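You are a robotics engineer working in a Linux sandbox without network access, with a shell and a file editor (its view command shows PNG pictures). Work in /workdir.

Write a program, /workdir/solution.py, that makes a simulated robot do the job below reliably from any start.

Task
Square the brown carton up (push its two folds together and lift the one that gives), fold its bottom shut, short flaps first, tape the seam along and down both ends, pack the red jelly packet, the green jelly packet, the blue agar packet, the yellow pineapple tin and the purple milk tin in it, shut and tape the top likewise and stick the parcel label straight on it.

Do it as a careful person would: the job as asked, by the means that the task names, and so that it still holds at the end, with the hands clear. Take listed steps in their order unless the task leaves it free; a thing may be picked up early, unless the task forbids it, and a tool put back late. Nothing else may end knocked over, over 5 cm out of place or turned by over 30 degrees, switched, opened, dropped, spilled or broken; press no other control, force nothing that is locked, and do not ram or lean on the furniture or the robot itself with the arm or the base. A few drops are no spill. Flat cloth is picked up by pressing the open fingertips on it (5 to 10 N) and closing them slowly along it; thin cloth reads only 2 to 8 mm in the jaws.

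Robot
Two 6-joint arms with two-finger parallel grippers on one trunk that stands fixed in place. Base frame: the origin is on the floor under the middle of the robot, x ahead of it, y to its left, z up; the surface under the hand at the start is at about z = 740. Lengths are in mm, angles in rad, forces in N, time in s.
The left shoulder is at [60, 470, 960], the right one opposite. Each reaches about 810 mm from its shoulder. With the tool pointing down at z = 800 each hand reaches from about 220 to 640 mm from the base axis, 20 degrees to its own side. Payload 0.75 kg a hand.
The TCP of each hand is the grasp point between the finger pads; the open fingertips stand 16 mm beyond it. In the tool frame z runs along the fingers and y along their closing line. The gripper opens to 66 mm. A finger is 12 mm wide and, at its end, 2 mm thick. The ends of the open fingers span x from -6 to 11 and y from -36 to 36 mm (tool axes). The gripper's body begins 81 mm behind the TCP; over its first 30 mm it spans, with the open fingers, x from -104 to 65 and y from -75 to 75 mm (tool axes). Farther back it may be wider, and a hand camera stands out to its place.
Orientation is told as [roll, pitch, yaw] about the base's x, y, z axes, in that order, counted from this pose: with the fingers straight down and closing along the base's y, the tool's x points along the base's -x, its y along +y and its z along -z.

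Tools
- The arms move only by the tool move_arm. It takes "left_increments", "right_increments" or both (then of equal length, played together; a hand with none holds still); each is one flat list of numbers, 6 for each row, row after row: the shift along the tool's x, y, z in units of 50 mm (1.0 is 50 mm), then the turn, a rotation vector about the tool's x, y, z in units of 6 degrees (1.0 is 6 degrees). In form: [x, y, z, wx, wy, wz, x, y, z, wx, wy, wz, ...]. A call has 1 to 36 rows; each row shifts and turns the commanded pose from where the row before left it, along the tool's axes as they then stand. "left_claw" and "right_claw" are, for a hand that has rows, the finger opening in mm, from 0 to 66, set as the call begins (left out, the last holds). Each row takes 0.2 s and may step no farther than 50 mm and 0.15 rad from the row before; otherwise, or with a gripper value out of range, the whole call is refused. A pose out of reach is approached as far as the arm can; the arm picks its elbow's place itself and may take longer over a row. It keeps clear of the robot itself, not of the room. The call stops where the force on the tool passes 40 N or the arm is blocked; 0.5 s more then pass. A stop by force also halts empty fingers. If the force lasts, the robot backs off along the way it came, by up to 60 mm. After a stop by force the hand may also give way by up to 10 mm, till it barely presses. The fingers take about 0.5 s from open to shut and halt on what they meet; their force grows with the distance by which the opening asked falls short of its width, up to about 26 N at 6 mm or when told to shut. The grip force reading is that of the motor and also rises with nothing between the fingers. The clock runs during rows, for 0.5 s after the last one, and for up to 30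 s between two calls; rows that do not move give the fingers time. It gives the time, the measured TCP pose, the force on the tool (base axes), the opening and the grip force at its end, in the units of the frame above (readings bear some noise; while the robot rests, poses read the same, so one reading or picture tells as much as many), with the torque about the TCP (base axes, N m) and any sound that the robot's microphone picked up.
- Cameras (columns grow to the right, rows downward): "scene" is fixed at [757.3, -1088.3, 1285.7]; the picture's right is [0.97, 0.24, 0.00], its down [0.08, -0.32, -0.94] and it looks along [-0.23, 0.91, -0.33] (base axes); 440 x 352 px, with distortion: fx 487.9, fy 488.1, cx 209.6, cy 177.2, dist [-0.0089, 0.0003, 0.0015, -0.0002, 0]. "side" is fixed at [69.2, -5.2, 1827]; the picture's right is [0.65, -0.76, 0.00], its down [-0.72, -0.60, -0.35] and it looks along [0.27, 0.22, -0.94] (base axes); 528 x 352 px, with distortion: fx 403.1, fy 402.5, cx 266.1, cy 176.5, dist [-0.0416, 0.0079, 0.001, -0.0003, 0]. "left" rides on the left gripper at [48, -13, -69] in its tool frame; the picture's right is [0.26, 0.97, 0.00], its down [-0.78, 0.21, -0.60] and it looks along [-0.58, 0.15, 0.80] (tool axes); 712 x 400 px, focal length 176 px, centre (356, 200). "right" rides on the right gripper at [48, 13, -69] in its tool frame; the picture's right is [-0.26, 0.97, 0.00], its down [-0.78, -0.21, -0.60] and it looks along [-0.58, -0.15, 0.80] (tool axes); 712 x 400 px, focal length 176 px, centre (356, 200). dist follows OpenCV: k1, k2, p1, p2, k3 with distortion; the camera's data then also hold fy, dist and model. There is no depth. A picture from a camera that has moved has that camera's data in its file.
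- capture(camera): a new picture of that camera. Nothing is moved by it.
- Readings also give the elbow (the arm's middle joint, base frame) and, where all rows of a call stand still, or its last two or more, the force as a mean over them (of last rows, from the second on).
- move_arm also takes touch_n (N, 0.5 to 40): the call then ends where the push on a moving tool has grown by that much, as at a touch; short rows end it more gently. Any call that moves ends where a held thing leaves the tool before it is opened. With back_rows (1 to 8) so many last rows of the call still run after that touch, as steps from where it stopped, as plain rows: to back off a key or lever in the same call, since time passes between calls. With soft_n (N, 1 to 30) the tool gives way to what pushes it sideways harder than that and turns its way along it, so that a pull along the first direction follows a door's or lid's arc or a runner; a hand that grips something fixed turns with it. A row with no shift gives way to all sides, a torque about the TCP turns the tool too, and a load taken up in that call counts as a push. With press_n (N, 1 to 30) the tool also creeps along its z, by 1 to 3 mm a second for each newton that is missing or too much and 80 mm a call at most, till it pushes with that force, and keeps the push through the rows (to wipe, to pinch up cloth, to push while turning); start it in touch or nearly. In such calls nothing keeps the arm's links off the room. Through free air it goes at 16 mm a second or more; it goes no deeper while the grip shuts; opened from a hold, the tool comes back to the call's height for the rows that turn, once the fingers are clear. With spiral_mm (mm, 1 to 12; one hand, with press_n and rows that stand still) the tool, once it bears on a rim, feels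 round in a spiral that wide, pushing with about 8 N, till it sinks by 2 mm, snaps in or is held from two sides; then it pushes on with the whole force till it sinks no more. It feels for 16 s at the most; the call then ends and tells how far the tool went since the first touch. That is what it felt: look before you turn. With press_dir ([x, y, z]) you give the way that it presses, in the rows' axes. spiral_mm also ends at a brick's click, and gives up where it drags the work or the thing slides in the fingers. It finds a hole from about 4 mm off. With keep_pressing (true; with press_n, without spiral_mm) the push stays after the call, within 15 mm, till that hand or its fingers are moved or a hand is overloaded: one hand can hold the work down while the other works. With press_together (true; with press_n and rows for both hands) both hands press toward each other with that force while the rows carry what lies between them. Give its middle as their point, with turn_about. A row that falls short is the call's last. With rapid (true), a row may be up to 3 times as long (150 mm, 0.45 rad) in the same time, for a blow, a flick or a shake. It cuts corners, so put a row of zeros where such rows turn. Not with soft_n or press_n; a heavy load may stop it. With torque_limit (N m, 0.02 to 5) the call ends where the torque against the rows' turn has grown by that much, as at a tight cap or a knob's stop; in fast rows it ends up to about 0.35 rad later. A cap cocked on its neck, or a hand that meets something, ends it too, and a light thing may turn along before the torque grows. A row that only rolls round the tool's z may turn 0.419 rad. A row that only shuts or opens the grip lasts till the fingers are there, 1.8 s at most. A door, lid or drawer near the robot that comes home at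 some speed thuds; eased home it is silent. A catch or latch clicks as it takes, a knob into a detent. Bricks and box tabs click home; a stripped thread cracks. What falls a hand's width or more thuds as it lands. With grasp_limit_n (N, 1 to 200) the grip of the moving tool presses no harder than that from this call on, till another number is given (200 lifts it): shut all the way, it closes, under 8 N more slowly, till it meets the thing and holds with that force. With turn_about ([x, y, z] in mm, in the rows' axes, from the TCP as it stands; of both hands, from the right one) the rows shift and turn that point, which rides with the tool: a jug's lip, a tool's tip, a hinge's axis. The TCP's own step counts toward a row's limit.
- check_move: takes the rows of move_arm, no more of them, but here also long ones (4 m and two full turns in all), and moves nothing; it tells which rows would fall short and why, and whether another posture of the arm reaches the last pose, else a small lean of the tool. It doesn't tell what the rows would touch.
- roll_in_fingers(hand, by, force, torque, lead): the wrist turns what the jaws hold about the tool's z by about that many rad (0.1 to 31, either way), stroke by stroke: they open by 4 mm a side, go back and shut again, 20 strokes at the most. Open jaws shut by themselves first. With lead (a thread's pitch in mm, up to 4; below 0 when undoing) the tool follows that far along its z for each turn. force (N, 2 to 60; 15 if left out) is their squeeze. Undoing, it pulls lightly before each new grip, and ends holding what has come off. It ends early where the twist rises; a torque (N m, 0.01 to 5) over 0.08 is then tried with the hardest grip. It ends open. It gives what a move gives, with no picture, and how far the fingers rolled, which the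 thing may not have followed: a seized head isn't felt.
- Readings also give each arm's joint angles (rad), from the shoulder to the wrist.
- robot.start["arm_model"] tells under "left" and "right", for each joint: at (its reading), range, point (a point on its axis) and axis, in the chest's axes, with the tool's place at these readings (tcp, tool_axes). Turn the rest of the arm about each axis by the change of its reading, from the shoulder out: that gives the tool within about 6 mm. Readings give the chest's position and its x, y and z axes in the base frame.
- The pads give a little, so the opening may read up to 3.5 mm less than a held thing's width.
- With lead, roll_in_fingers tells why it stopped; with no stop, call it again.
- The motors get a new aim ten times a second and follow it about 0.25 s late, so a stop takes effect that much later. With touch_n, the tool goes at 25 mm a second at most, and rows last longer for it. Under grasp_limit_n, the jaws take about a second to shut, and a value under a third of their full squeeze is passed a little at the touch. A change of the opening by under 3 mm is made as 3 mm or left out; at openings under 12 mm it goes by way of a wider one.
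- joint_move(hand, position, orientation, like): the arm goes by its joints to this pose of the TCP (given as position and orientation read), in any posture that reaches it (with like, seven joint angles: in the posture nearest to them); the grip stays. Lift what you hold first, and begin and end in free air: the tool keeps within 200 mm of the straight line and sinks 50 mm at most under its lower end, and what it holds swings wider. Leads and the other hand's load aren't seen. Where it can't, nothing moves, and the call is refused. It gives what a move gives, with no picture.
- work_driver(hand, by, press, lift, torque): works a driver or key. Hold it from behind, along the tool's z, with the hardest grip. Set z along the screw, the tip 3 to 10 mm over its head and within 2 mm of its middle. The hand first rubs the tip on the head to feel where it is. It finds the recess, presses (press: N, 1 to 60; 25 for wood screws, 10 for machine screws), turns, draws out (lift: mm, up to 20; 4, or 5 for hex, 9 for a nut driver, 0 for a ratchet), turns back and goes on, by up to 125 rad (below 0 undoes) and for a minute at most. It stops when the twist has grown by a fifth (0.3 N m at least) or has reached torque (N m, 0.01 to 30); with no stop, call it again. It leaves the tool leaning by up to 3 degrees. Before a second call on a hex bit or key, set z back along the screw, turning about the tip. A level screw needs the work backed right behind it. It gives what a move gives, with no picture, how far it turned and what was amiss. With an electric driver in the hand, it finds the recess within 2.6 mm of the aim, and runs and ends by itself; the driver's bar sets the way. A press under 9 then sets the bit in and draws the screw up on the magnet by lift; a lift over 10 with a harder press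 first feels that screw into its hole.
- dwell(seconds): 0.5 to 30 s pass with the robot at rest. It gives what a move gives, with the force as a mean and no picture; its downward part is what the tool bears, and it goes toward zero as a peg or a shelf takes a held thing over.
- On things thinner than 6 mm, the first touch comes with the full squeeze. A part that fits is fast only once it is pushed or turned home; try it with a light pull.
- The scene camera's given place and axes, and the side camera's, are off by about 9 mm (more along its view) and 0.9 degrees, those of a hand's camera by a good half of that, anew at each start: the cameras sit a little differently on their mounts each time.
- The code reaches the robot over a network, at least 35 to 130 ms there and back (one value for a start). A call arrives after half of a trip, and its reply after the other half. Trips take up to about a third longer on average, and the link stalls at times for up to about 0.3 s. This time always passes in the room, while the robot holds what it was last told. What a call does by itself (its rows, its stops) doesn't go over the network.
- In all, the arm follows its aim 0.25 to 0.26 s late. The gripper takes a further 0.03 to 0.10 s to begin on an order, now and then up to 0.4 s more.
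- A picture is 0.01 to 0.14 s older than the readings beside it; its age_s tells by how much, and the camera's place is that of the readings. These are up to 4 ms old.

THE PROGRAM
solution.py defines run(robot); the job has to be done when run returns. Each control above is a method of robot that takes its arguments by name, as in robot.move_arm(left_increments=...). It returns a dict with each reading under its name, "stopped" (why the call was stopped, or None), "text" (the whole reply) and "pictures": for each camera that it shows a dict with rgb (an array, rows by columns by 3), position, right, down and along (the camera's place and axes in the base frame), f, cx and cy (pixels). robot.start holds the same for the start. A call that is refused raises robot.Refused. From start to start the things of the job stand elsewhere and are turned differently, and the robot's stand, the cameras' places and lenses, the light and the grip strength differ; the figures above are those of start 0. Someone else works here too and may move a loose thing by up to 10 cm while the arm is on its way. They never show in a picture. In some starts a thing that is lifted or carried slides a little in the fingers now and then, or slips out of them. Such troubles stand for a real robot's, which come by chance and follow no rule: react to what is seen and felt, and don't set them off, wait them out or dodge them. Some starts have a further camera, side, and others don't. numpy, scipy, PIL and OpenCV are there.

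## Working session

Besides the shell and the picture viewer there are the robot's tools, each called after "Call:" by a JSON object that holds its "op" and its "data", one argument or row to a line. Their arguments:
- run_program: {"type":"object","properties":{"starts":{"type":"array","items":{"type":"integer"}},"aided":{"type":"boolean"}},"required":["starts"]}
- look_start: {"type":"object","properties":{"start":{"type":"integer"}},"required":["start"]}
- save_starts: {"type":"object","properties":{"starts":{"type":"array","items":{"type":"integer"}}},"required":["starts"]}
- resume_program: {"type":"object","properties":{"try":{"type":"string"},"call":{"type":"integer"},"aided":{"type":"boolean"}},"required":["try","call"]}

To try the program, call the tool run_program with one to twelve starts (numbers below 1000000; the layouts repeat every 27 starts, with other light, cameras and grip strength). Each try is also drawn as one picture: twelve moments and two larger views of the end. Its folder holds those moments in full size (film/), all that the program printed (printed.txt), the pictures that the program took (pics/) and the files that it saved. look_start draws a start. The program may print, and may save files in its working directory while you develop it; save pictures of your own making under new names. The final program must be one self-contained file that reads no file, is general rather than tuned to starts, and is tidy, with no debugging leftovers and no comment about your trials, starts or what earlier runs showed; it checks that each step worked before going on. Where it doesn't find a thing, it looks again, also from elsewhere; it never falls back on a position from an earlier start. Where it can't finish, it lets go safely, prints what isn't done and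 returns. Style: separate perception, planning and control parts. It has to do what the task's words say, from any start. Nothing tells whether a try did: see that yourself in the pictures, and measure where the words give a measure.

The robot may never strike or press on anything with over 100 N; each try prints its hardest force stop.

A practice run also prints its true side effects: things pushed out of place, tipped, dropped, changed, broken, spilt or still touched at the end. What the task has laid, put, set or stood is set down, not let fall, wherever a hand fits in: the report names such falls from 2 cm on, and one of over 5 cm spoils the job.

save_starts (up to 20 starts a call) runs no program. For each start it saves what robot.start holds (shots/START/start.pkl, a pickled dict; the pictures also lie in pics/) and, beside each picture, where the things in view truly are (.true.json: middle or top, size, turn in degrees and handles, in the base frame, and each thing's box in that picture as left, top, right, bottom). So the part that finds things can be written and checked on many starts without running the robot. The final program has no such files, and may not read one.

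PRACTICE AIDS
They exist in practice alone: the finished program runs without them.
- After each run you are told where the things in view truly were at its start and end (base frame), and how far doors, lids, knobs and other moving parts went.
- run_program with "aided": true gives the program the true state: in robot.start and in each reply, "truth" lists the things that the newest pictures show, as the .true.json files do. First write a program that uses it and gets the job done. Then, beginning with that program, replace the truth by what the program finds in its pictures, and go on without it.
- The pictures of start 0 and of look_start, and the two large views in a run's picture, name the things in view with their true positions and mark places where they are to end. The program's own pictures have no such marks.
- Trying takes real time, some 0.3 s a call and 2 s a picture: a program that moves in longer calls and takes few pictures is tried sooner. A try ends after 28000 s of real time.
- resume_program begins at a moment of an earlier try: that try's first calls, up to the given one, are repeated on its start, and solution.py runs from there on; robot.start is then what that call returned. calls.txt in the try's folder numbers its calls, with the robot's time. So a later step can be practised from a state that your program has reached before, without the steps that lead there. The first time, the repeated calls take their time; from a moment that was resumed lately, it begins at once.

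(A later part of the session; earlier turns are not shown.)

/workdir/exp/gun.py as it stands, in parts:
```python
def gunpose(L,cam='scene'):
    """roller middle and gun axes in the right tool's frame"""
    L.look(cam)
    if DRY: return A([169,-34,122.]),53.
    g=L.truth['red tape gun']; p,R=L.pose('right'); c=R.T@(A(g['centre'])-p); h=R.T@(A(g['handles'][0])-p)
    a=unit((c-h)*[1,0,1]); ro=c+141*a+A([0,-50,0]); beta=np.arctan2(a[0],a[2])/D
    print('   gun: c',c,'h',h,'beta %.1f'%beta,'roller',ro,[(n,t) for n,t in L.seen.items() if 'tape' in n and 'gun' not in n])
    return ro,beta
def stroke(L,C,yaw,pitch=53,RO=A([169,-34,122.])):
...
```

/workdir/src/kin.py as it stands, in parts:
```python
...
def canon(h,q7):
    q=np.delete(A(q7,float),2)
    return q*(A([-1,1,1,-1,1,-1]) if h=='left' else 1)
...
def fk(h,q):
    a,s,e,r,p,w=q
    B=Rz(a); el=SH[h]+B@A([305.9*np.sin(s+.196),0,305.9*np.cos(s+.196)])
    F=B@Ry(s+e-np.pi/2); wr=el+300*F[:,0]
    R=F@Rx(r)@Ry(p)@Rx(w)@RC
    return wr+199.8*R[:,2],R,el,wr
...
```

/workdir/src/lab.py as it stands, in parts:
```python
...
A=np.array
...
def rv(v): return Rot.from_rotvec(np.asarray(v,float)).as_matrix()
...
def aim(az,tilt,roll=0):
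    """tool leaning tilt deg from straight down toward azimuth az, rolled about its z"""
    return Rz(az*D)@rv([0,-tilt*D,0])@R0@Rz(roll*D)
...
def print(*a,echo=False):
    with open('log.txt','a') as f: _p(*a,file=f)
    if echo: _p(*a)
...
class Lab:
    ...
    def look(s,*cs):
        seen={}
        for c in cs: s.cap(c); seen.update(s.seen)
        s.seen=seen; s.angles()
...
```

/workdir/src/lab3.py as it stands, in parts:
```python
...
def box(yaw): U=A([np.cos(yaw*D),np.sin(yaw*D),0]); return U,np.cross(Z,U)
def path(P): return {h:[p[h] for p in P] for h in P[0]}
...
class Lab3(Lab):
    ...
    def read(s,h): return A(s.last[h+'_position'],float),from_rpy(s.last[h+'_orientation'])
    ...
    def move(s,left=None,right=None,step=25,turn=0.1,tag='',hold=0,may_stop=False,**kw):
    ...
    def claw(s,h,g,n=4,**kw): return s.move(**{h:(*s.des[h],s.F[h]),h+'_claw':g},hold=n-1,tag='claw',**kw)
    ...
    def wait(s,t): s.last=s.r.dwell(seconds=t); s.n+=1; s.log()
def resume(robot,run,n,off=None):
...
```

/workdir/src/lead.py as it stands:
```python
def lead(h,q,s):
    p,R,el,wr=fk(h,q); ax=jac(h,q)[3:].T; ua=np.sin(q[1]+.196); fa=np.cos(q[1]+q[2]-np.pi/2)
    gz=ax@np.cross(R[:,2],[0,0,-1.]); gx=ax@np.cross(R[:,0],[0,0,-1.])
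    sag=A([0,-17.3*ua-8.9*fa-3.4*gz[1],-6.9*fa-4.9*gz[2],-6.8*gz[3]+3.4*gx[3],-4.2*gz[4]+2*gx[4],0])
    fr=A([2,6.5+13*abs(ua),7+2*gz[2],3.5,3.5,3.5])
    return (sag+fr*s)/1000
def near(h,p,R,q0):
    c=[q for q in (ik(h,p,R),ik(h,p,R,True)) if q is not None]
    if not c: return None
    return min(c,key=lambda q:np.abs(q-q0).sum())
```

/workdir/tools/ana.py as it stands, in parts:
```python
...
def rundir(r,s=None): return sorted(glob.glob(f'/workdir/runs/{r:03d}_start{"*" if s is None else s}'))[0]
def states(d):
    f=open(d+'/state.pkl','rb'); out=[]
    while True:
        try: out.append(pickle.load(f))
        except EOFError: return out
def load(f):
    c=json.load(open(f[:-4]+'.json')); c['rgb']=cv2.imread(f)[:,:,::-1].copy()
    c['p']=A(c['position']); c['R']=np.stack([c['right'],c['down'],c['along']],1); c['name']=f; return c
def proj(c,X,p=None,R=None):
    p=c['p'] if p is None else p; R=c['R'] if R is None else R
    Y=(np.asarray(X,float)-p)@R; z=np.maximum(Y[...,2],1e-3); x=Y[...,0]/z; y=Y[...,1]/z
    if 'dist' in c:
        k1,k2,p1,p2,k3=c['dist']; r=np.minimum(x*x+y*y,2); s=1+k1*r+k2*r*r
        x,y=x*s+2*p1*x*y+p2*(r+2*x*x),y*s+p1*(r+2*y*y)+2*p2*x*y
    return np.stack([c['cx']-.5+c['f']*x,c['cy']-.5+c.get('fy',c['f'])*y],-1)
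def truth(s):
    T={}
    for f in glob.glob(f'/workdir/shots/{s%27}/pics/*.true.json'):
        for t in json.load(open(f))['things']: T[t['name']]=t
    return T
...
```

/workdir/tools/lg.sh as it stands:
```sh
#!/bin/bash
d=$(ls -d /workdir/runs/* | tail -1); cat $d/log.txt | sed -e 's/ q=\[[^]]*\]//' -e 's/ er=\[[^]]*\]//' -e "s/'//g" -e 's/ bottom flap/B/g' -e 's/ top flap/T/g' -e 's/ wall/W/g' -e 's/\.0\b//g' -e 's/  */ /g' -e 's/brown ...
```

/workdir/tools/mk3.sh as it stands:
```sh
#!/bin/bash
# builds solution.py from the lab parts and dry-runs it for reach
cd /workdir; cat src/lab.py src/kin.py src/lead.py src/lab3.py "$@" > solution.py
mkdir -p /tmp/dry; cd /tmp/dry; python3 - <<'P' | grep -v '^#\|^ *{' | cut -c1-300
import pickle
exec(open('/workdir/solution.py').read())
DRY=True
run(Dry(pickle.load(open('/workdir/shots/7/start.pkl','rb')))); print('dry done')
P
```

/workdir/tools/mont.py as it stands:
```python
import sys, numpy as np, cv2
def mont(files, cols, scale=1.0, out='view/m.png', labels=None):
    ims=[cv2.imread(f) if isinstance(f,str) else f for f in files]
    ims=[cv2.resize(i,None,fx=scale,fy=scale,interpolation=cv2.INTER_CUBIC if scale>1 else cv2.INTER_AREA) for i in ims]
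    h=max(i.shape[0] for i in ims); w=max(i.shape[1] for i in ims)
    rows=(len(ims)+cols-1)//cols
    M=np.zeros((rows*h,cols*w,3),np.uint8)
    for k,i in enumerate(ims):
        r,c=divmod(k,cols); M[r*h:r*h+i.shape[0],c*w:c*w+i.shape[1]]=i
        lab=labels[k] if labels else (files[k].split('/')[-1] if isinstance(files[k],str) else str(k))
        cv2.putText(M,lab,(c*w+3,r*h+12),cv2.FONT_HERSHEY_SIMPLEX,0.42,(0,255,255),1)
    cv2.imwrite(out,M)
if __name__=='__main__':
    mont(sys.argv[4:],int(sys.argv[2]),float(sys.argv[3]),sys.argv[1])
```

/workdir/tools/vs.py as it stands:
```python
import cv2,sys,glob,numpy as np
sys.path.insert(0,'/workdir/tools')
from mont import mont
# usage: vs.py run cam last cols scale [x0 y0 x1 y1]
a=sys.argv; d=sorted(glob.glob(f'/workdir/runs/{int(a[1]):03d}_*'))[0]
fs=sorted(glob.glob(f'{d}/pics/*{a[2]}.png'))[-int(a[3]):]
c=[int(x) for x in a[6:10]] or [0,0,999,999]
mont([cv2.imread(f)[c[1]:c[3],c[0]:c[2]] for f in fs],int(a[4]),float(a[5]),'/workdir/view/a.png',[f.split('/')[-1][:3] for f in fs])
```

```bash
cd /workdir; tools/lg.sh | cut -c1-330 | sed -e 's/[a-z]*B: [0-9.]*,\?//g' -e 's/array//g'; python3 tools/vs.py 63 left 4 2 .7
```

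```text
#200 r p=[ 368 -496 818] e=[-0.7 0.4 0.4] F=[2 0 3] g=66/0 
#201 r p=[ 369 -496 773] e=[-0.5 0.2 -0.5] F=[ 0 -1 2] g=66/0 
#202 claw r p=[ 367 -496 770] e=[-1.6 0.4 -2.6] F=[1 0 2] g=0/0 
#203 r p=[410 17 836] e=[-2.1 2.1 4.5] F=[0 0 3] g=0/0 
#204 r p=[411 18 790] e=[-0.5 3.2 8.6] F=[1 0 8] g=0/0 
 {  frontT: -66.6,   rightW: 88.8} [(C, [459, 55, 787], -47, 90)]
#207 claw r p=[412 18 790] e=[0.3 2.8 8.7] F=[-2 -3 8] g=54/0 
#208 r p=[408 16 953] e=[-3.4 0.4 3.3] F=[ 2 3 -4] g=54/0 
 {backT: -62.6,  frontT: -66.3, leftT: -64.7, rightT: -61, rightW: 88.8} [(C, [455, 54, 787], -46, 90)]
[]
#210 r p=[ 349 -299 1000] e=[-1.3 0.6 -0.1] F=[6 3 0] g=54/0 
#211 l p=[300 198 814] e=[ 0.6 -0.2 0.1] F=[ 2 -1 3] g=66/0 
#212 l p=[299 197 769] e=[-0.1 -0.5 -0.5] F=[1 0 2] g=66/0 
#213 claw l p=[299 198 767] e=[-0.3 -0. -1.8] F=[-1 1 5] g=50/8 
#214 l p=[464 -26 838] e=[ 1.1 -1.4 0.6] F=[ 2 -2 2] g=50/8 
#215 l p=[463 -27 788] e=[ 0.2 -2.2 1.1] F=[-1 0 2] g=50/8 
 {  frontT: -66.3,   rightT: -61, rightW: 88.8} [(C, [459, 52, 787], -48, 90)]
#218 claw l p=[462 -24 783] e=[-0.9 0.3 -4. ] F=[-7 10 2] g=56/0 
#219 l p=[463 -27 949] e=[ 0.4 -2. -1.2] F=[ 1 -2 -5] g=56/0 
 {backT: -62.5,  frontT: -66.3, leftT: -56.6,  rightT: -61, rightW: 88.8} [(C, [459, 51, 787], -48, 90)]
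[(red je, ([ 60.2, 27.9, 762. ]), -47, 0)]
#221 l p=[414 220 815] e=[-0.3 -0.6 0.5] F=[ 2 -1 2] g=66/0 
#222 l p=[413 220 768] e=[-1. -0.6 -1.2] F=[-1 0 3] g=66/0 
#223 claw l p=[413 221 768] e=[-1.1 -0.2 -1.4] F=[-2 0 5] g=50/8 
#224 l p=[425 -62 837] e=[-0.7 -2.7 0.2] F=[ 1 -2 2] g=50/8 
#225 l p=[426 -62 790] e=[-0.4 -2.9 3.4] F=[-3 3 4] g=50/8 
 { backT: -62.5,    rightT: -61, rightW: 88.8} [(C, [459, 51, 787], -48, 90)]
#228 claw l p=[424 -64 789] e=[-2.2 -4.6 1.9] F=[ 4 -5 4] g=56/0 
#229 l p=[428 -60 952] e=[ 2.4 -1. 2.3] F=[ 0 0 -5] g=56/0 
 { backT: -62.5, frontT: -66.3, leftT: -56.6,  rightT: -61, rightW: 88.8} [(C, [460, 52, 787], -48, 90)]
[(red je, ([ 60.8, 31.5, 762. ]), -48, 0), (green , ([ 61. , -35.7, 762. ]), -47, 0)]
#231 l p=[407 323 809] e=[ 0.4 -0.4 0.8] F=[1 0 3] g=66/0 
#232 l p=[407 323 763] e=[-0.3 -0.1 0.4] F=[ 2 -1 3] g=66/0 
#233 claw l p=[406 323 761] e=[-0.9 0.4 -1.6] F=[-2 1 4] g=41/7 
#234 l p=[342 30 830] e=[ 0.5 -1.7 2. ] F=[ 1 -2 2] g=41/9 
#235 l p=[343 30 780] e=[ 1. -1.8 2.6] F=[ 1 -1 4] g=41/8 
 { backT: -62.5,   leftT: -63.5, leftW: 88.8, } [(C, [460, 52, 787], -48, 90)]
#238 claw l p=[342 30 779] e=[-0.3 -2. 0.7] F=[0 1 3] g=48/0 
#239 l p=[343 31 951] e=[ 1.1 -0.7 1.4] F=[ 1 -1 -6] g=48/0 
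 { backT: -62.5,  frontT: -66.3,  leftT: -64.9, leftW: 88.8} [(C, [460, 52, 787], -48, 90)]
[(red je, ([ 60.8, 31.5, 762. ]), -48, 0), (green , ([ 61. , -35.7, 762. ]), -47, 0), (blue a, ([-61.6, -29.4, 759. ]), -47, 0)]
#241 l p=[320 332 821] e=[ 0.5 -0.1 1.1] F=[2 0 4] g=66/0 
#242 l p=[320 333 775] e=[-0.5 0.6 0. ] F=[ 2 -1 3] g=66/0 
#243 claw l p=[319 333 774] e=[-1.1 1.3 -1.2] F=[2 0 6] g=51/8 
#244 l p=[375 67 843] e=[ 0.9 -0.9 0.2] F=[ 2 -1 2] g=51/9 
#245 l p=[375 66 794] e=[ 0.3 -1.6 0.7] F=[ 0 -2 2] g=51/8 
 {  frontT: -66.3,  leftT: -64.9, leftW: 88.8, } [(C, [460, 52, 787], -48, 90)]
#248 claw l p=[375 67 793] e=[ 0.2 -1.2 -0.2] F=[ 1 -2 4] g=58/0 
#249 l p=[374 66 949] e=[-0.5 -1.6 -0.6] F=[ 1 0 -4] g=58/0 
 { backT: -62.5,  frontT: -66.3,  leftT: -64.8, leftW: 88.8} [(C, [459, 53, 787], -48, 90)]
[(red je, ([ 59.4, 31.4, 762. ]), -48, 0), (green , ([ 59.6, -35.8, 762. ]), -47, 0), (blue a, ([-63. , -29.4, 759. ]), -47, 0), (yellow, ([-66.4, 28.5, 765. ]), -54, 0)]
```

```bash
cd /workdir; cat > /tmp/a.py <<'E'
exec(open('/workdir/tools/ana.py').read())
d=rundir(62); fs=sorted(glob.glob(d+'/pics/*scene.png'))[-2:]; S=states(d)
out=[]
for f,st,ax in zip(fs,(S[-5],S[-1]),(1,0)):
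    c=load(f); r=st[2]
    p,R=fk('right',canon('right',r['right_joint angles']))[:2]
    a,z=np.meshgrid(np.arange(-160,160,.5),np.arange(-240,40,.5))
    X=p+a[...,None]*R[:,ax]+z[...,None]*R[:,2]
    uv=proj(c,X).astype(np.float32); im=cv2.remap(c['rgb'][:,:,::-1].copy(),uv[...,0],uv[...,1],cv2.INTER_CUBIC)
    im=np.clip((im/255.)**.6*300,0,255).astype(np.uint8)
    for k in range(-160,160,40): cv2.line(im,(2*(k+160),0),(2*(k+160),560),(0,255,255) if k==0 else (0,140,0),1)
    for k in range(-240,40,40): cv2.line(im,(0,2*(k+240)),(640,2*(k+240)),(0,255,255) if k==0 else (0,140,0),1)
    out.append(im)
cv2.imwrite('/workdir/view/a.png',np.hstack(out))
E
python3 /tmp/a.py
```

```text
(no output)
```

View /workdir/view/a.png

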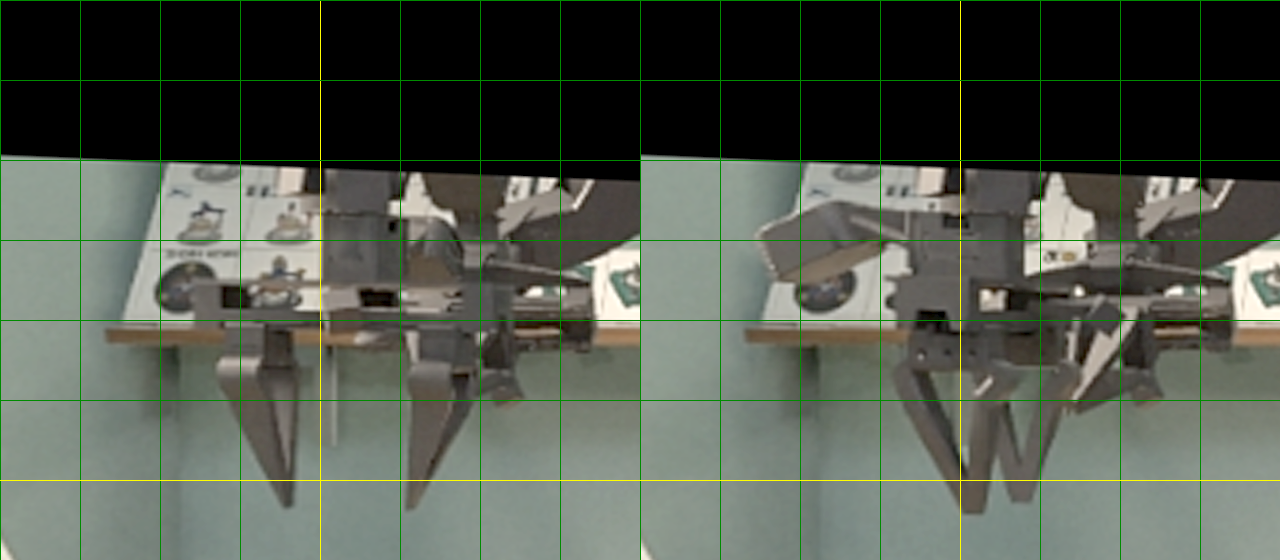

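```bash
cd /workdir; tail -1 runs/063_start7/calls.txt; cat > exp/p3.py <<'E'
DRY=False
def job(robot):
    L=resume(robot,63,250)
    C=A([403,0.5,0.]); yaw=-48; U,V=box(yaw)
    L.move(left=((300,200,1000),aim(-60,20)))
    T={'purple':(305,-537,-30,34,48)}
    for n,h,u,v,tilt,lean,floor in [('purple','right',-6,15,0,15,743.5)]:
        x,y,az,H,W=T[n]; R=aim(az,tilt); p=A([x,y,740+H-1.])
        L.move(**{h:[(p+200*Z,R),(p+45*Z,R)],h+'_claw':66},step=40,turn=.14)
        L.move(**{h:(p,R)},step=12); L.claw(h,0,n=7,grasp_limit_n=10); L.load[h]=1
        Q=rv(lean*D*U)@aim(yaw,tilt); mid=R.T@A([0,0,1-H/2])
        q=C+u*U+v*V+(floor+H/2+W/2*np.sin(abs(lean)*D)+5)*Z-Q@mid
        L.move(**{h:[(p+30*Z,R),(p*[1,1,0]+950*Z,R),(q*[1,1,0]+950*Z,Q),(q+50*Z,Q)]},step=30,turn=.12)
        L.move(**{h:(q,Q)},step=10)
        L.load[h]=0; L.claw(h,W+6,n=3)
        L.move(**{h:[(q-30*Q[:,2],Q),(q*[1,1,0]+950*Z,Q)]},step=20); L.look(h)
        print([(k[:6],B@(A(t['centre'])-C),t['yaw'],t['tilt']) for k,t in L.seen.items() if 'packet' in k or ' tin' in k for B in [A([U,V,Z])] if np.linalg.norm((A(t['centre'])-C)[:2])<120])
    def tip(u,v,z,az,tilt,F=(0,0,0)): R=aim(az,tilt); return (C+u*U+v*V+z*Z-R@A([0,0,16]),R,F[0]*U+F[1]*V+F[2]*Z)
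    rs=lambda u,z,v=-35:tip(u-33,v,z,yaw+90,22)
    ls=lambda u,z,tilt=45:tip(-u,30,z,yaw,tilt)
    L.move(left=[ls(200,950,35),ls(195,850)],right=[rs(195,950),rs(190,852)],left_claw=4,right_claw=66); L.look('scene')
    def arc(ph,r,t): c,s=np.cos(ph*D),np.sin(ph*D); return 107-r*s+t*c,828+r*c+t*s
    L.move(left=[ls(*arc(ph,60,6)) for ph in (-60,-45,-30,-15,0)],right=[rs(*x) for x in ((176,852),(162,866),(146,878),(128,885),(109,888))],step=10); L.look('scene')
    L.move(left=[ls(*arc(ph,r,6)) for ph,r in ((20,58),(40,54),(60,48),(80,42),(100,38))],right=[rs(*arc(ph,60,2)) for ph in (5,10,15,20,25)],step=10); L.look('scene')
    L.move(right=[rs(*arc(ph,62,2)) for ph in (45,65,85)]+[rs(33,833),rs(33,824)],step=10); L.look('scene','right')
    L.move(left=[ls(72,880),ls(120,950),tip(-30,170,950,-90,45),tip(0,165,855,-90,45)],step=20); L.look('scene','right')
    def arl(ph,r,t): c,s=np.cos(ph*D),np.sin(ph*D); return 76.5-r*s+t*c,831+r*c+t*s
    def lt(ph): f=np.interp(ph,[-60,0,88],[0,3,6]); return tip(-10,*arl(ph,55,7),-90,45,(0,-f*np.cos(ph*D),-f*np.sin(ph*D)))
    L.move(left=[lt(ph) for ph in (-60,-45,-30,-15,0,15,30)],step=8); L.look('scene')
    L.move(left=[lt(ph) for ph in (50,70,90)],step=8); L.look('scene','right')
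    L.move(right=[rs(33,900),tip(20,-170,950,90,45),tip(0,-165,855,90,45)],step=20); L.look('scene')
    def rt(ph): f=np.interp(ph,[-60,0,88],[0,3,6]); v,z=arl(ph,55,7); return tip(10,-v,z,90,45,(0,f*np.cos(ph*D),-f*np.sin(ph*D)))
    L.move(right=[rt(ph) for ph in (-60,-45,-30,-15,0,15,30,50,70,90)],right_claw=4,step=8); L.look('scene')
    L.wait(4)
    L.move(left=[tip(-10,30,875,-90,45),tip(-30,30,925,-90,45)],right=[tip(10,-30,875,90,45),tip(60,-120,945,90,45)],step=10); L.look('scene')
    L.move(left=tip(40,0,910,-90,45),left_claw=62)
    L.move(left=[tip(40,0,875,-90,45,(0,0,-3)),tip(40,0,837,-90,45,(0,0,-15))],step=6); L.look('scene','left')
E
tools/mk3.sh exp/gun.py exp/p3.py
```

```text
250 431.9 s capture
[]
FAULT ik left  [286.9 174.3 881.7] [-0.96, -0.03, 2.5, 2.27, 0.11, -2.36] from [-0.96, -0.1, 2.45, 0.81, 0.11, -0.9]
dry done
```

```bash
cd /workdir; sed -i 's/ls=lambda u,z,tilt=45:tip(-u,30,z,yaw,tilt)/ls=lambda u,z,tilt=45:tip(-u,25,z,-90,tilt)/' exp/p3.py; tools/mk3.sh exp/gun.py exp/p3.py
```

```text
[]
dry done
```

Call:
{"op": "resume_program", "data": {
  "try": "063_start7",
  "call": 250,
  "aided": true
}}

```text
start 7: the program ran to its end; ended at 489 s after 29 calls; force stops 1, the hardest at 40 N; side effects: pc carton back top is still touched; pc carton front top is still touched; picture: runs/064_start7/film.png
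truly, at the start (base frame, mm): brown carton middle [440.0, -13.0, 742.0], turned -96.0 degrees; red jelly packet middle [299.0, 198.0, 755.0], turned -99.0 degrees; brown carton inside top [401.0, -9.0, 818.0], turned -96.0 degrees; green jelly packet middle [414.0, 221.0, 755.0], turned -92.0 degrees; blue agar packet middle [407.0, 323.0, 752.0], turned -88.0 degrees; yellow pineapple tin middle [320.0, 332.0, 758.0], turned -97.0 degrees; purple milk tin middle [369.0, -496.0, 757.0], turned -90.0 degrees; parcel label middle [583.0, 287.0, 815.0], turned -105.0 degrees; brown carton back bottom flap middle [341.0, -153.0, 751.0], turned to 0.0 degrees (shut 90.0, open 0.0); brown carton front bottom flap middle [357.0, -4.0, 742.0], turned to 0.0 degrees (shut 90.0, open 0.0); brown carton left bottom flap middle [364.0, 26.0, 748.0], turned to 0.0 degrees (shut 90.0, open 0.0); brown carton back wall middle [425.0, -162.0, 751.0], turned to 178.0 degrees (shut 90.0, open 0.0); brown carton right bottom flap middle [342.0, -183.0, 744.0], turned to -0.0 degrees (shut 90.0, open 0.0); brown carton left wall middle [444.0, 17.0, 748.0], turned to 2.0 degrees (shut 90.0, open 0.0); brown carton right wall middle [421.0, -192.0, 744.0], turned to 2.0 degrees (shut 90.0, open 0.0); brown carton back top flap middle [508.0, -171.0, 751.0], turned to 0.0 degrees (shut 90.0, open 0.0)
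truly, at the end (base frame, mm): brown carton middle [473.0, 37.0, 787.0], turned -53.0 degrees; red jelly packet middle [474.0, -37.0, 762.0], turned -53.0 degrees; brown carton inside top [412.0, -10.0, 748.0], turned -53.0 degrees; green jelly packet middle [422.0, -78.0, 762.0], turned -53.0 degrees; blue agar packet middle [352.0, 22.0, 759.0], turned -52.0 degrees; yellow pineapple tin middle [394.0, 60.0, 765.0], turned -59.0 degrees; parcel label middle [583.0, 287.0, 815.0], turned -105.0 degrees; brown carton back top flap middle [353.0, -58.0, 871.0], turned to 0.3 degrees (shut 90.0, open 0.0); brown carton front top flap middle [472.0, 35.0, 871.0], turned to 3.4 degrees (shut 90.0, open 0.0); brown carton back wall middle [353.0, -58.0, 787.0], turned to 91.1 degrees (shut 90.0, open 0.0); brown carton left top flap middle [369.0, 48.0, 848.0], turned to 60.2 degrees (shut 90.0, open 0.0); brown carton right top flap middle [466.0, -81.0, 862.0], turned to 30.2 degrees (shut 90.0, open 0.0); brown carton front bottom flap middle [443.0, 13.0, 742.0], turned to 90.0 degrees (shut 90.0, open 0.0); brown carton left wall middle [348.0, 74.0, 787.0], turned to 88.9 degrees (shut 90.0, open 0.0); brown carton left bottom flap middle [372.0, 44.0, 745.0], turned to 89.7 degrees (shut 90.0, open 0.0); brown carton back bottom flap middle [383.0, -35.0, 742.0], turned to 90.0 degrees (shut 90.0, open 0.0)
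truly, parts that move: brown carton back bottom flap turns from 90 (shut) to 0 (open) degrees: 0 at the start, 0 to 90.1 on the way, 90 at the end; brown carton front bottom flap turns from 90 (shut) to 0 (open) degrees: 0 at the start, 0 to 90.2 on the way, 90 at the end; brown carton left bottom flap turns from 90 (shut) to 0 (open) degrees: 0 at the start, 0 to 89.9 on the way, 89.7 at the end; brown carton back wall turns from 90 (shut) to 0 (open) degrees: 178 at the start, 91.1 to 178 on the way, 91.1 at the end; brown carton right bottom flap turns from 90 (shut) to 0 (open) degrees: -0 at the start, -0 to 89.9 on the way, 89.9 at the end; brown carton left wall turns from 90 (shut) to 0 (open) degrees: 2 at the start, 2 to 88.9 on the way, 88.9 at the end; brown carton right wall turns from 90 (shut) to 0 (open) degrees: 2 at the start, 2 to 88.8 on the way, 88.8 at the end; brown carton back top flap turns from 90 (shut) to 0 (open) degrees: 0 at the start, -62.7 to 0.6 on the way, 0.3 at the end
FAULT stopped in row 21 (right hand): the force on the tool passed its limit at 40 N (the readings are from after the stop); the commanded pose is now the measured one
```

```bash
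cd /workdir; tools/lg.sh | cut -c1-330 | sed -e 's/[a-z]*[BW]: [0-9.]*,\?//g' -e 's/array//g'; python3 tools/vs.py 64 scene 10 5 1 100 60 360 280
```

```text
#251 l p=[ 302 197 1000] e=[ 1.6 -2.9 -0.4] F=[ 4 -5 2] g=58/0 
#252 r p=[ 305 -538 817] e=[ 0.2 -0.9 -1.1] F=[1 0 3] g=66/0 
#253 r p=[ 305 -537 771] e=[ 0. -0.4 -1.5] F=[1 0 4] g=66/0 
#254 claw r p=[ 305 -537 770] e=[-0.5 -0.3 -2.8] F=[ 0 -1 5] g=48/8 
#255 r p=[405 13 841] e=[-2.2 0.4 3.4] F=[1 1 2] g=48/8 
#256 r p=[405 14 789] e=[-1.7 1.7 1.7] F=[1 1 3] g=48/8 
#257 claw r p=[407 12 787] e=[-0.3 -0. 0.1] F=[2 2 2] g=54/0 
#258 r p=[405 11 951] e=[-1.9 -1.4 1.4] F=[ 1 2 -4] g=54/0 
 {backT: -62.5,  frontT: -66.3, leftT: -64.8, rightT: -61, } [(C, [459, 53, 787], -48, 90)]
[(red je, ([ 58.1, 33.8, 762. ]), -48, 0), (green , ([ 59.5, -33.4, 762. ]), -47, 0), (blue a, ([-63.3, -29.2, 759. ]), -47, 0), (yellow, ([-67.7, 28.7, 765. ]), -54, 0), (purple, ([ -5.5, 17.1, 761. ]), -101, 0)]
#260 l p=[292 173 863] e=[ 1. -0.3 1.8] F=[ 1 -1 3] g=4/0 
#260 r p=[ 478 -144 870] e=[ 0. -0.8 2.8] F=[0 0 2] g=66/0 
 {backT: -62.5,  leftT: -64.8,  rightT: -61, } [(C, [459, 53, 787], -48, 90)]
#262 l p=[347 112 901] e=[ 0.5 -0.1 1.5] F=[-6 5 2] g=4/0 
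#262 r p=[428 -89 905] e=[ 4.3 -5.7 1.7] F=[ 2 0 -6] g=66/0 
 {backT: -62.4, frontT: -66.2, leftT: -13.8,  rightT: 11.6, } [(C, [470, 37, 787], -48, 90)]
#264 l p=[380 73 851] e=[ 4.5 -6.3 12. ] F=[ 3 -3 9] g=4/1 
#264 r p=[412 -70 901] e=[ 6. -5.3 3.2] F=[-2 -6 2] g=66/0 
 {backT: -62.4,  frontT: -66.2,  leftT: 90.3,  rightT: 34.3} [(C, [470, 37, 787], -48, 90)]
#266 r p=[372 -26 841] e=[-1. 1. 2.6] F=[0 0 4] g=66/0 
 { backT: -62.4, frontT: -66.2,  leftT: 98.4,  rightT: 30.2} [(C, [470, 37, 787], -48, 90)]
#269 l p=[525 121 866] e=[-0.4 -1. -0.4] F=[-8 5 2] g=4/0 
 { backT: -62.4, frontT: -66.2,  leftT: 99.5,  rightT: 30.2} [(C, [470, 37, 787], -48, 90)]
#272 l p=[443 57 900] e=[5.6 0.6 6.2] F=[10 -2 1] g=3/0 
 { backT: -62.4, frontT: 3.5,  leftT: 99.8,  rightT: 30.2} [(C, [455, 25, 787], -49, 90)]
#274 l p=[428 47 848] e=[15.4 13. -1.3] F=[ 4 5 12] g=3/0 
 {  frontT: 3.5,  leftT: 99.8,  rightT: 30.2} [(C, [440, 9, 787], -51, 90)]
#277 r p=[ 280 -123 866] e=[-0.1 -1.5 -0.6] F=[ 2 -1 3] g=66/0 
 { backT: -62.4,  frontT: 3.5,  leftT: 62.7, } [(C, [439, 8, 787], -51, 90)]
#279 r p=[361 -53 885] e=[-32.9 -20.4 35.5] F=[1 2 0] g=41/5 stopped in row 21 (right hand): the force on the tool passed its limit at 40 N (the readin
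FAULT stopped in row 21 (right hand): the force on the tool passed its limit at 40 N (the readings are from after the stop); the commanded pose is now the measured one
```

```bash
cd /workdir; cat > exp/p4.py <<'E'
DRY=False
def job(robot):
    L=resume(robot,64,259)
    def where(yaw0=-47):
        L.look('scene')
        if DRY: return A([403,0,0.]),yaw0,*box(yaw0)
        t=L.truth['brown carton']; U,V=box(t['yaw']); C=A([*t['centre'][:2],0])-76.5*V; print(C,t['yaw']); return C,t['yaw'],U,V
    C,yaw,U,V=where()
    def tip(u,v,z,az,tilt,F=(0,0,0),lean=0): R=rv(lean*D*V)@aim(az,tilt); return (C+u*U+v*V+z*Z-R@A([0,0,16]),R,F[0]*U+F[1]*V+F[2]*Z)
    def arc(ph,r,t,hinge=107,z=828): c,s=np.cos(ph*D),np.sin(ph*D); return hinge-r*s+t*c,z+r*c+t*s
    def sf(u,z,F=(0,0)): return {h:tip(-s*u,0,z,yaw+90,20,(s*F[0],0,F[1]),-s*35) for h,s in (('left',1),('right',-1))}
    L.move(**path([sf(190,950),sf(195,848)]),left_claw=4,right_claw=4)
    def sa(ph,r): f=np.interp(ph,[-60,0,90],[0,1.5,2]); return sf(*arc(ph,r,6),(f*np.cos(ph*D),-f*np.sin(ph*D)))
    L.move(**path([sa(ph,62) for ph in (-65,-45,-30,-15,0)]),step=10); L.look('scene')
    L.move(**path([sa(ph,r) for ph,r in ((20,60),(40,56),(60,52),(80,48),(100,46),(112,44))]),step=10); L.look('scene'); L.wait(2)
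    L.move(left=sa(97,40)['left'],right=[sf(66,840)['right'],sf(80,900)['right']],step=15); C,yaw,U,V=where()
    rs=lambda u,z,v=-35:tip(u-33,v,z,yaw+90,22)
    L.move(right=[rs(60,900),rs(52,865)],right_claw=66); L.look('right')
    L.move(right=[rs(46,845),rs(35,832),rs(33,824)],step=8); L.look('scene','right')
    L.move(left=[sf(75,850)['left'],sf(110,930)['left'],tip(-30,170,950,-90,45),tip(0,165,855,-90,45)],step=20); L.look('scene','right')
    def lt(ph): f=np.interp(ph,[-60,0,88],[0,2.5,6]); return tip(-10,*arc(ph,55,7,76.5,831),-90,45,(0,-f*np.cos(ph*D),-f*np.sin(ph*D)))
    L.move(left=[lt(ph) for ph in (-60,-45,-30,-15,0,15,30)],step=8); L.look('scene')
    L.move(left=[lt(ph) for ph in (50,70,90)]+[(*lt(90)[:2],-14*Z)],step=8); L.look('scene','right')
    L.move(right=[rs(33,900),tip(20,-170,950,90,45)],step=20)
    L.move(right=tip(0,-165,855,90,45),right_claw=4); L.look('scene')
    def rt(ph): f=np.interp(ph,[-60,0,88],[0,2.5,6]); v,z=arc(ph,55,7,76.5,831); return tip(10,-v,z,90,45,(0,f*np.cos(ph*D),-f*np.sin(ph*D)))
    L.move(right=[rt(ph) for ph in (-60,-45,-30,-15,0,15,30,50,70,90)],step=8); L.look('scene')
    L.wait(4)
    L.move(left=[tip(-10,30,875,-90,45),tip(-30,30,925,-90,45)],right=[tip(10,-30,875,90,45),tip(60,-120,945,90,45)],step=10); C,yaw,U,V=where()
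    L.move(left=tip(40,0,910,-90,45),left_claw=62)
    L.move(left=[tip(40,0,875,-90,45,(0,0,-3)),tip(40,0,837,-90,45,(0,0,-15))],step=6); L.look('scene','left')
E
tools/mk3.sh exp/gun.py exp/p4.py
```

```text
FAULT ik left  [260.1 145.2 860.3] [-1.31, 0.18, 2.27, 1.15, 0.66, -3.11] from [-1.31, 0.12, 2.25, 1.06, 0.69, -3.0]
dry done
```

```bash
cd /workdir; sed -i 's/tip(-s\*u,0,z,yaw+90,20,(s\*F\[0\],0,F\[1\]),-s\*35)/tip(-s*u,0,z,yaw-s*90,20,(s*F[0],0,F[1]),-s*35)/' exp/p4.py; tools/mk3.sh exp/gun.py exp/p4.py
```

```text
FAULT ik left  [268.1 152.7 860.3] [-0.8, 0.09, 2.41, -1.46, 0.36, 3.04] from [-0.8, 0.03, 2.39, -1.26, 0.38, 2.82]
dry done
```

```bash
cd /workdir; sed -i 's/tip(-s\*u,0,z,yaw-s\*90,20,(s\*F\[0\],0,F\[1\]),-s\*35)/tip(-s*u,0,z,-s*90,50,(s*F[0],0,F[1]))/' exp/p4.py; tools/mk3.sh exp/gun.py exp/p4.py
```

```text
dry done
```

Call:
{"op": "resume_program", "data": {
  "try": "064_start7",
  "call": 259,
  "aided": true
}}

```text
start 7: the program ran to its end; ended at 514 s after 34 calls; force stops 0; side effects: pc carton front top is still touched; picture: runs/065_start7/film.png
truly, at the start (base frame, mm): brown carton middle [440.0, -13.0, 742.0], turned -96.0 degrees; red jelly packet middle [299.0, 198.0, 755.0], turned -99.0 degrees; brown carton inside top [401.0, -9.0, 818.0], turned -96.0 degrees; green jelly packet middle [414.0, 221.0, 755.0], turned -92.0 degrees; blue agar packet middle [407.0, 323.0, 752.0], turned -88.0 degrees; yellow pineapple tin middle [320.0, 332.0, 758.0], turned -97.0 degrees; purple milk tin middle [369.0, -496.0, 757.0], turned -90.0 degrees; parcel label middle [583.0, 287.0, 815.0], turned -105.0 degrees; brown carton back bottom flap middle [341.0, -153.0, 751.0], turned to 0.0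 degrees (shut 90.0, open 0.0); brown carton front bottom flap middle [357.0, -4.0, 742.0], turned to 0.0 degrees (shut 90.0, open 0.0); brown carton left bottom flap middle [364.0, 26.0, 748.0], turned to 0.0 degrees (shut 90.0, open 0.0); brown carton back wall middle [425.0, -162.0, 751.0], turned to 178.0 degrees (shut 90.0, open 0.0); brown carton right bottom flap middle [342.0, -183.0, 744.0], turned to -0.0 degrees (shut 90.0, open 0.0); brown carton left wall middle [444.0, 17.0, 748.0], turned to 2.0 degrees (shut 90.0, open 0.0); brown carton right wall middle [421.0, -192.0, 744.0], turned to 2.0 degrees (shut 90.0, open 0.0); brown carton back top flap middle [508.0, -171.0, 751.0], turned to 0.0 degrees (shut 90.0, open 0.0)
truly, at the end (base frame, mm): brown carton middle [470.0, 65.0, 787.0], turned -46.0 degrees; red jelly packet middle [481.0, -8.0, 762.0], turned -46.0 degrees; green jelly packet middle [433.0, -56.0, 762.0], turned -46.0 degrees; blue agar packet middle [352.0, 36.0, 759.0], turned -45.0 degrees; purple milk tin middle [425.0, 26.0, 760.0], turned -99.0 degrees; parcel label middle [583.0, 287.0, 815.0], turned -105.0 degrees; brown carton right top flap middle [464.0, -40.0, 829.0], turned to 90.0 degrees (shut 90.0, open 0.0); brown carton front top flap middle [443.0, 38.0, 833.0], turned to 90.3 degrees (shut 90.0, open 0.0); brown carton back top flap middle [377.0, -31.0, 865.0], turned to 32.4 degrees (shut 90.0, open 0.0); brown carton left top flap middle [369.0, 59.0, 829.0], turned to 90.0 degrees (shut 90.0, open 0.0); brown carton right wall middle [491.0, -66.0, 787.0], turned to 88.8 degrees (shut 90.0, open 0.0); brown carton back wall middle [362.0, -45.0, 787.0], turned to 91.2 degrees (shut 90.0, open 0.0); brown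 carton right bottom flap middle [464.0, -40.0, 745.0], turned to 89.7 degrees (shut 90.0, open 0.0); brown carton back bottom flap middle [390.0, -18.0, 742.0], turned to 90.0 degrees (shut 90.0, open 0.0); brown carton left bottom flap middle [369.0, 59.0, 745.0], turned to 89.7 degrees (shut 90.0, open 0.0); brown carton left wall middle [341.0, 86.0, 787.0], turned to 88.8 degrees (shut 90.0, open 0.0)
truly, parts that move: brown carton back bottom flap turns from 90 (shut) to 0 (open) degrees: 0 at the start, 0 to 90.1 on the way, 90 at the end; brown carton front bottom flap turns from 90 (shut) to 0 (open) degrees: 0 at the start, 0 to 90.2 on the way, 90 at the end; brown carton left bottom flap turns from 90 (shut) to 0 (open) degrees: 0 at the start, 0 to 89.9 on the way, 89.7 at the end; brown carton back wall turns from 90 (shut) to 0 (open) degrees: 178 at the start, 91.2 to 178 on the way, 91.2 at the end; brown carton right bottom flap turns from 90 (shut) to 0 (open) degrees: -0 at the start, -0 to 89.9 on the way, 89.7 at the end; brown carton left wall turns from 90 (shut) to 0 (open) degrees: 2 at the start, 2 to 88.8 on the way, 88.8 at the end; brown carton right wall turns from 90 (shut) to 0 (open) degrees: 2 at the start, 2 to 88.8 on the way, 88.8 at the end; brown carton back top flap turns from 90 (shut) to 0 (open) degrees: 0 at the start, -62.8 to 80.6 on the way, 32.4 at the end
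```

```bash
cd /workdir; tools/lg.sh | cut -c1-330 | sed -e 's/[a-z]*[BW]: [0-9.]*,\?//g' -e 's/array//g'; python3 tools/vs.py 65 scene 10 5 1 100 60 360 280
```

```text
 {backT: -62.5,  frontT: -66.3, leftT: -64.8, rightT: -61, } [(C, [459, 53, 787], -48, 90)]
[402.1 1.8 0. ] -48
#261 l p=[272 158 859] e=[ 0.6 -0.6 1.2] F=[1 0 3] g=4/0 
#261 r p=[ 532 -155 862] e=[-0.8 0.2 3.3] F=[1 0 2] g=3/0 
#262 l p=[327 97 902] e=[ 0.7 -0.8 1.8] F=[-8 5 1] g=4/0 
#262 r p=[478 -96 904] e=[-0.1 -1.1 3.7] F=[10 3 -3] g=3/0 
 {backT: -62.5,  leftT: -8.8,  rightT: 10.2, } [(C, [465, 45, 787], -47, 90)]
#264 l p=[362 57 833] e=[ 2.9 -4.2 6.1] F=[ 4 -2 9] g=4/0 
#264 r p=[443 -57 829] e=[-2. 1. 2.1] F=[-4 0 6] g=3/0 
 {  leftT: 118.2,  rightT: 110, } [(C, [465, 45, 787], -47, 90)]
#267 l p=[358 62 842] e=[-0. -1.7 3. ] F=[ 6 -5 -3] g=4/0 
#267 r p=[455 -70 914] e=[-0.8 -0.1 3.5] F=[ 1 2 -4] g=3/0 
 { frontT: -66.2,  leftT: 103.6, rightT: 61.6, } [(C, [461, 49, 787], -47, 90)]
[405.1 -3.2 0. ] -47
#269 r p=[388 -47 881] e=[ 0.1 -2.2 1.2] F=[1 0 4] g=66/0 
 {backT: -62.4,  frontT: -66.2,  leftT: 103.3,  rightT: 61.6} [(C, [461, 49, 787], -47, 90)]
#271 r p=[378 -34 841] e=[ 3.3 -2.5 2.3] F=[ 1 -1 5] g=66/0 
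 { backT: -62.4,  leftT: 103,   rightT: 96} [(C, [461, 49, 787], -47, 90)]
#274 l p=[525 120 866] e=[-0.8 -0.5 -0.4] F=[-9 5 2] g=4/0 
 { backT: -62.4, frontT: -66.2, leftT: 97.1,  rightT: 96.4, } [(C, [461, 49, 787], -47, 90)]
#277 l p=[436 51 895] e=[-2.4 -2.2 1.8] F=[10 -4 -2] g=3/0 
 { backT: -62.4,  frontT: 29.5,  leftT: 97.5,  rightT: 96.8} [(C, [457, 50, 787], -46, 90)]
#279 l p=[414 28 853] e=[-0.2 -2.2 3.2] F=[ 4 -2 20] g=4/0 
 { backT: -62.4,  frontT: 90.7, leftT: 97.6,  rightT: 96.8} [(C, [457, 50, 787], -46, 90)]
#282 r p=[ 293 -146 961] e=[-1. -0.7 -0.5] F=[ 5 4 -2] g=66/0 
#283 r p=[ 284 -130 864] e=[-0.7 -3.5 -2.2] F=[-2 -2 2] g=36/0 
 {backT: -62.7,  frontT: 90.3,  leftT: 90,  rightT: 90} [(C, [458, 51, 787], -46, 90)]
#285 r p=[396 -35 857] e=[-0.6 1. 7.9] F=[-10 -12 17] g=3/0 
 { backT: 80.6,  frontT: 90.4, leftT: 90,  rightT: 90} [(C, [469, 65, 787], -46, 90)]
#288 l p=[407 50 936] e=[ 0.4 -0.2 0. ] F=[ 7 -7 -3] g=4/0 
#288 r p=[ 356 -141 957] e=[-1.7 -1. 0.5] F=[ 7 4 -1] g=3/0 
 {backT: 32.4,  frontT: 42.5,  leftT: 87.4,  rightT: 86.6} [(C, [469, 66, 787], -46, 90)]
[414. 12.9 0. ] -46
#290 l p=[442 -4 921] e=[0.3 0.5 0.1] F=[-8 7 0] g=62/0 
#291 l p=[437 -5 852] e=[-5. -0.7 4. ] F=[-10 10 24] g=60/0 
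 {backT: 32.4,  frontT: 90.3, leftT: 90,  rightT: 90, } [(C, [470, 65, 787], -46, 90)]
```

```bash
cd /workdir; cat > exp/p5.py <<'E'
DRY=False
def job(robot):
    L=resume(robot,65,289)
    def where(yaw0=-47):
        L.look('scene')
        if DRY: return A([414,13,0.]),yaw0,*box(yaw0)
        t=L.truth['brown carton']; U,V=box(t['yaw']); C=A([*t['centre'][:2],0])-76.5*V; print(C,t['yaw']); return C,t['yaw'],U,V
    C,yaw,U,V=where()
    def tip(u,v,z,az,tilt,F=(0,0)): R=aim(az,tilt); return (C+u*U+v*V+z*Z-R@A([0,0,16]),R,F[0]*V+F[1]*Z)
    L.move(left=tip(0,90,900,-90,45),right=tip(0,-90,900,90,45))
    P=[]
    for ph in (25,40,55,70,90):
        r=58; t=7; v=76.5-r*np.sin(ph*D)+t*np.cos(ph*D); z=831+r*np.cos(ph*D)+t*np.sin(ph*D)
        f=np.interp(ph,[25,88],[1,7]); c,s=f*np.cos(ph*D),-f*np.sin(ph*D)
        P.append(dict(left=tip(0,v,z,-90,45,(-c,s)),right=tip(0,-v,z,90,45,(c,s))))
    L.move(**path(P),step=6); L.wait(4)
    L.move(left=[tip(0,30,875,-90,45),tip(-20,30,925,-90,45)],right=[tip(0,-30,875,90,45),tip(60,-120,945,90,45)],step=10); C,yaw,U,V=where()
    L.move(left=tip(30,0,915,-108,50),left_claw=66,hold=3)
    L.move(left=[tip(30,0,875,-108,50,(0,-3)),tip(30,0,839,-108,50,(0,-16))],step=6); C,yaw,U,V=where()
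    a,b=box(11); G=A([464,-347,740.])-17*b
    def piv(x,z,pitch,d=13): R=aim(11,pitch); return (G+x*a+z*Z-R@A([0,0,d]),R)
    L.move(right=[piv(60,200,0,0),piv(60,80,0,0)],right_claw=55)
    L.move(right=piv(60,21,0,0),step=10); L.claw('right',0,n=8,grasp_limit_n=200)
    L.load['right']=2
    L.move(right=[piv(-153+211*np.cos(t*D)-13*np.sin(t*D),211*np.sin(t*D)+17*np.cos(t*D),max(0,t-45),3) for t in (15,30,45,60,75,90)],step=15)
    L.load['right']=4
    L.move(right=[piv(-100,260,45,3)]); RO,beta=gunpose(L)
    at,lk=stroke(L,C,yaw,beta,RO); dz=-75
    L.move(right=[at(-150,900,0,v=-140),at(-150,800,0,v=-60),at(-140,852+dz,0,v=-4)])
    L.move(left=[tip(30,0,914+dz,-114,55,(0,-18))],turn=.04)
    L.move(right=at(-123,852+dz,0,v=-4),step=5)
    L.move(right=at(-121,852+dz,-3,fu=11,v=-7),step=5,hold=3); lk('scene')
    L.move(right=[at(-121,903+dz,0,fu=11,v=-7)],step=6); lk('scene')
    L.move(right=[at(-122,905+dz,5,fu=2),at(-122,930+dz,8,fu=1),at(-97,930+dz,8)],step=6); lk('scene')
    L.move(right=[at(-97,921+dz,8,fz=-14)],step=4,hold=2); lk('scene')
    L.move(right=at(-70,921+dz,8,fz=-13,fu=2.5),step=7)
    L.move(left=[tip(30,0,918+dz,-114,55),tip(30,15,960+dz,-114,55),tip(-10,110,1000+dz,-100,55)],step=10); lk('scene')
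    L.move(right=at(0,921+dz,15,fz=-13,fu=2.5),step=7); lk('scene')
    L.move(right=at(96,921+dz,45,fz=-9,fu=2.5),step=7); lk('scene')
    L.move(left=[tip(-35,0,970+dz,-75,45),tip(-35,0,925+dz,-75,45)],step=15)
    L.move(left=[tip(-35,0,914+dz,-75,45,(0,-4)),tip(-35,0,912+dz,-75,45,(0,-20))],step=4); lk('scene')
    L.move(right=[at(100,922+dz,58,fu=3),at(138,922+dz,62,fu=3),at(138,898+dz,66,fu=1,fz=-2)],step=5); lk('scene')
    L.move(right=[at(121,896+dz,68,fu=-8,fz=-1)],step=5); lk('scene')
    L.move(right=at(121,851+dz,68,fu=-8,fz=-2),step=5); lk('scene')
    L.move(right=at(121,853+dz,34,fu=-5),step=5,turn=.05); lk('scene')
    L.move(right=[at(160,853+dz,40),at(200,950+dz,30,v=-100)],step=15); lk('scene')
    L.move(left=[tip(-35,0,918+dz,-75,45),tip(-35,0,980+dz,-75,45),tip(-150,0,990+dz,-60,35)],left_claw=66); lk('left','scene')
E
tools/mk3.sh exp/gun.py exp/p5.py
```

```text
dry done
```

Call:
{"op": "resume_program", "data": {
  "try": "065_start7",
  "call": 289,
  "aided": true
}}

```text
start 7: the program ran to its end; ended at 530 s after 8 calls; force stops 1, the hardest at 40 N; side effects: pc carton front top is still touched; picture: runs/066_start7/film.png
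truly, at the start (base frame, mm): brown carton middle [440.0, -13.0, 742.0], turned -96.0 degrees; red jelly packet middle [299.0, 198.0, 755.0], turned -99.0 degrees; brown carton inside top [401.0, -9.0, 818.0], turned -96.0 degrees; green jelly packet middle [414.0, 221.0, 755.0], turned -92.0 degrees; blue agar packet middle [407.0, 323.0, 752.0], turned -88.0 degrees; yellow pineapple tin middle [320.0, 332.0, 758.0], turned -97.0 degrees; purple milk tin middle [369.0, -496.0, 757.0], turned -90.0 degrees; parcel label middle [583.0, 287.0, 815.0], turned -105.0 degrees; brown carton back bottom flap middle [341.0, -153.0, 751.0], turned to 0.0 degrees (shut 90.0, open 0.0); brown carton front bottom flap middle [357.0, -4.0, 742.0], turned to 0.0 degrees (shut 90.0, open 0.0); brown carton left bottom flap middle [364.0, 26.0, 748.0], turned to 0.0 degrees (shut 90.0, open 0.0); brown carton back wall middle [425.0, -162.0, 751.0], turned to 178.0 degrees (shut 90.0, open 0.0); brown carton right bottom flap middle [342.0, -183.0, 744.0], turned to -0.0 degrees (shut 90.0, open 0.0); brown carton left wall middle [444.0, 17.0, 748.0], turned to 2.0 degrees (shut 90.0, open 0.0); brown carton right wall middle [421.0, -192.0, 744.0], turned to 2.0 degrees (shut 90.0, open 0.0); brown carton back top flap middle [508.0, -171.0, 751.0], turned to 0.0 degrees (shut 90.0, open 0.0)
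truly, at the end (base frame, mm): brown carton middle [464.0, 60.0, 787.0], turned -41.0 degrees; red jelly packet middle [480.0, -12.0, 762.0], turned -41.0 degrees; brown carton inside top [414.0, 2.0, 748.0], turned -41.0 degrees; green jelly packet middle [437.0, -64.0, 762.0], turned -41.0 degrees; blue agar packet middle [348.0, 21.0, 759.0], turned -40.0 degrees; yellow pineapple tin middle [382.0, 67.0, 765.0], turned -47.0 degrees; purple milk tin middle [421.0, 18.0, 760.0], turned -94.0 degrees; parcel label middle [583.0, 287.0, 815.0], turned -105.0 degrees; brown carton front top flap middle [444.0, 37.0, 856.0], turned to 52.6 degrees (shut 90.0, open 0.0); brown carton back top flap middle [384.0, -37.0, 859.0], turned to 47.9 degrees (shut 90.0, open 0.0); brown carton right top flap middle [466.0, -45.0, 831.0], turned to 87.7 degrees (shut 90.0, open 0.0); brown carton left top flap middle [363.0, 46.0, 830.0], turned to 87.9 degrees (shut 90.0, open 0.0); brown carton right wall middle [495.0, -69.0, 787.0], turned to 88.9 degrees (shut 90.0, open 0.0); brown carton back wall middle [365.0, -58.0, 787.0], turned to 91.1 degrees (shut 90.0, open 0.0); brown carton right bottom flap middle [466.0, -45.0, 745.0], turned to 89.7 degrees (shut 90.0, open 0.0); brown carton front bottom flap middle [439.0, 31.0, 742.0], turned to 90.0 degrees (shut 90.0, open 0.0)
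truly, parts that move: brown carton back bottom flap turns from 90 (shut) to 0 (open) degrees: 0 at the start, 0 to 90.1 on the way, 90 at the end; brown carton front bottom flap turns from 90 (shut) to 0 (open) degrees: 0 at the start, 0 to 90.2 on the way, 90 at the end; brown carton left bottom flap turns from 90 (shut) to 0 (open) degrees: 0 at the start, 0 to 89.9 on the way, 89.7 at the end; brown carton back wall turns from 90 (shut) to 0 (open) degrees: 178 at the start, 91.1 to 178 on the way, 91.1 at the end; brown carton right bottom flap turns from 90 (shut) to 0 (open) degrees: -0 at the start, -0 to 89.9 on the way, 89.7 at the end; brown carton left wall turns from 90 (shut) to 0 (open) degrees: 2 at the start, 2 to 88.8 on the way, 88.8 at the end; brown carton right wall turns from 90 (shut) to 0 (open) degrees: 2 at the start, 2 to 88.9 on the way, 88.9 at the end; brown carton back top flap turns from 90 (shut) to 0 (open) degrees: 0 at the start, -62.8 to 90.3 on the way, 47.9 at the end
FAULT stopped in row 13 (left hand): the force on the tool passed its limit at 40 N (the readings are from after the stop); the commanded pose is now the measured one
```

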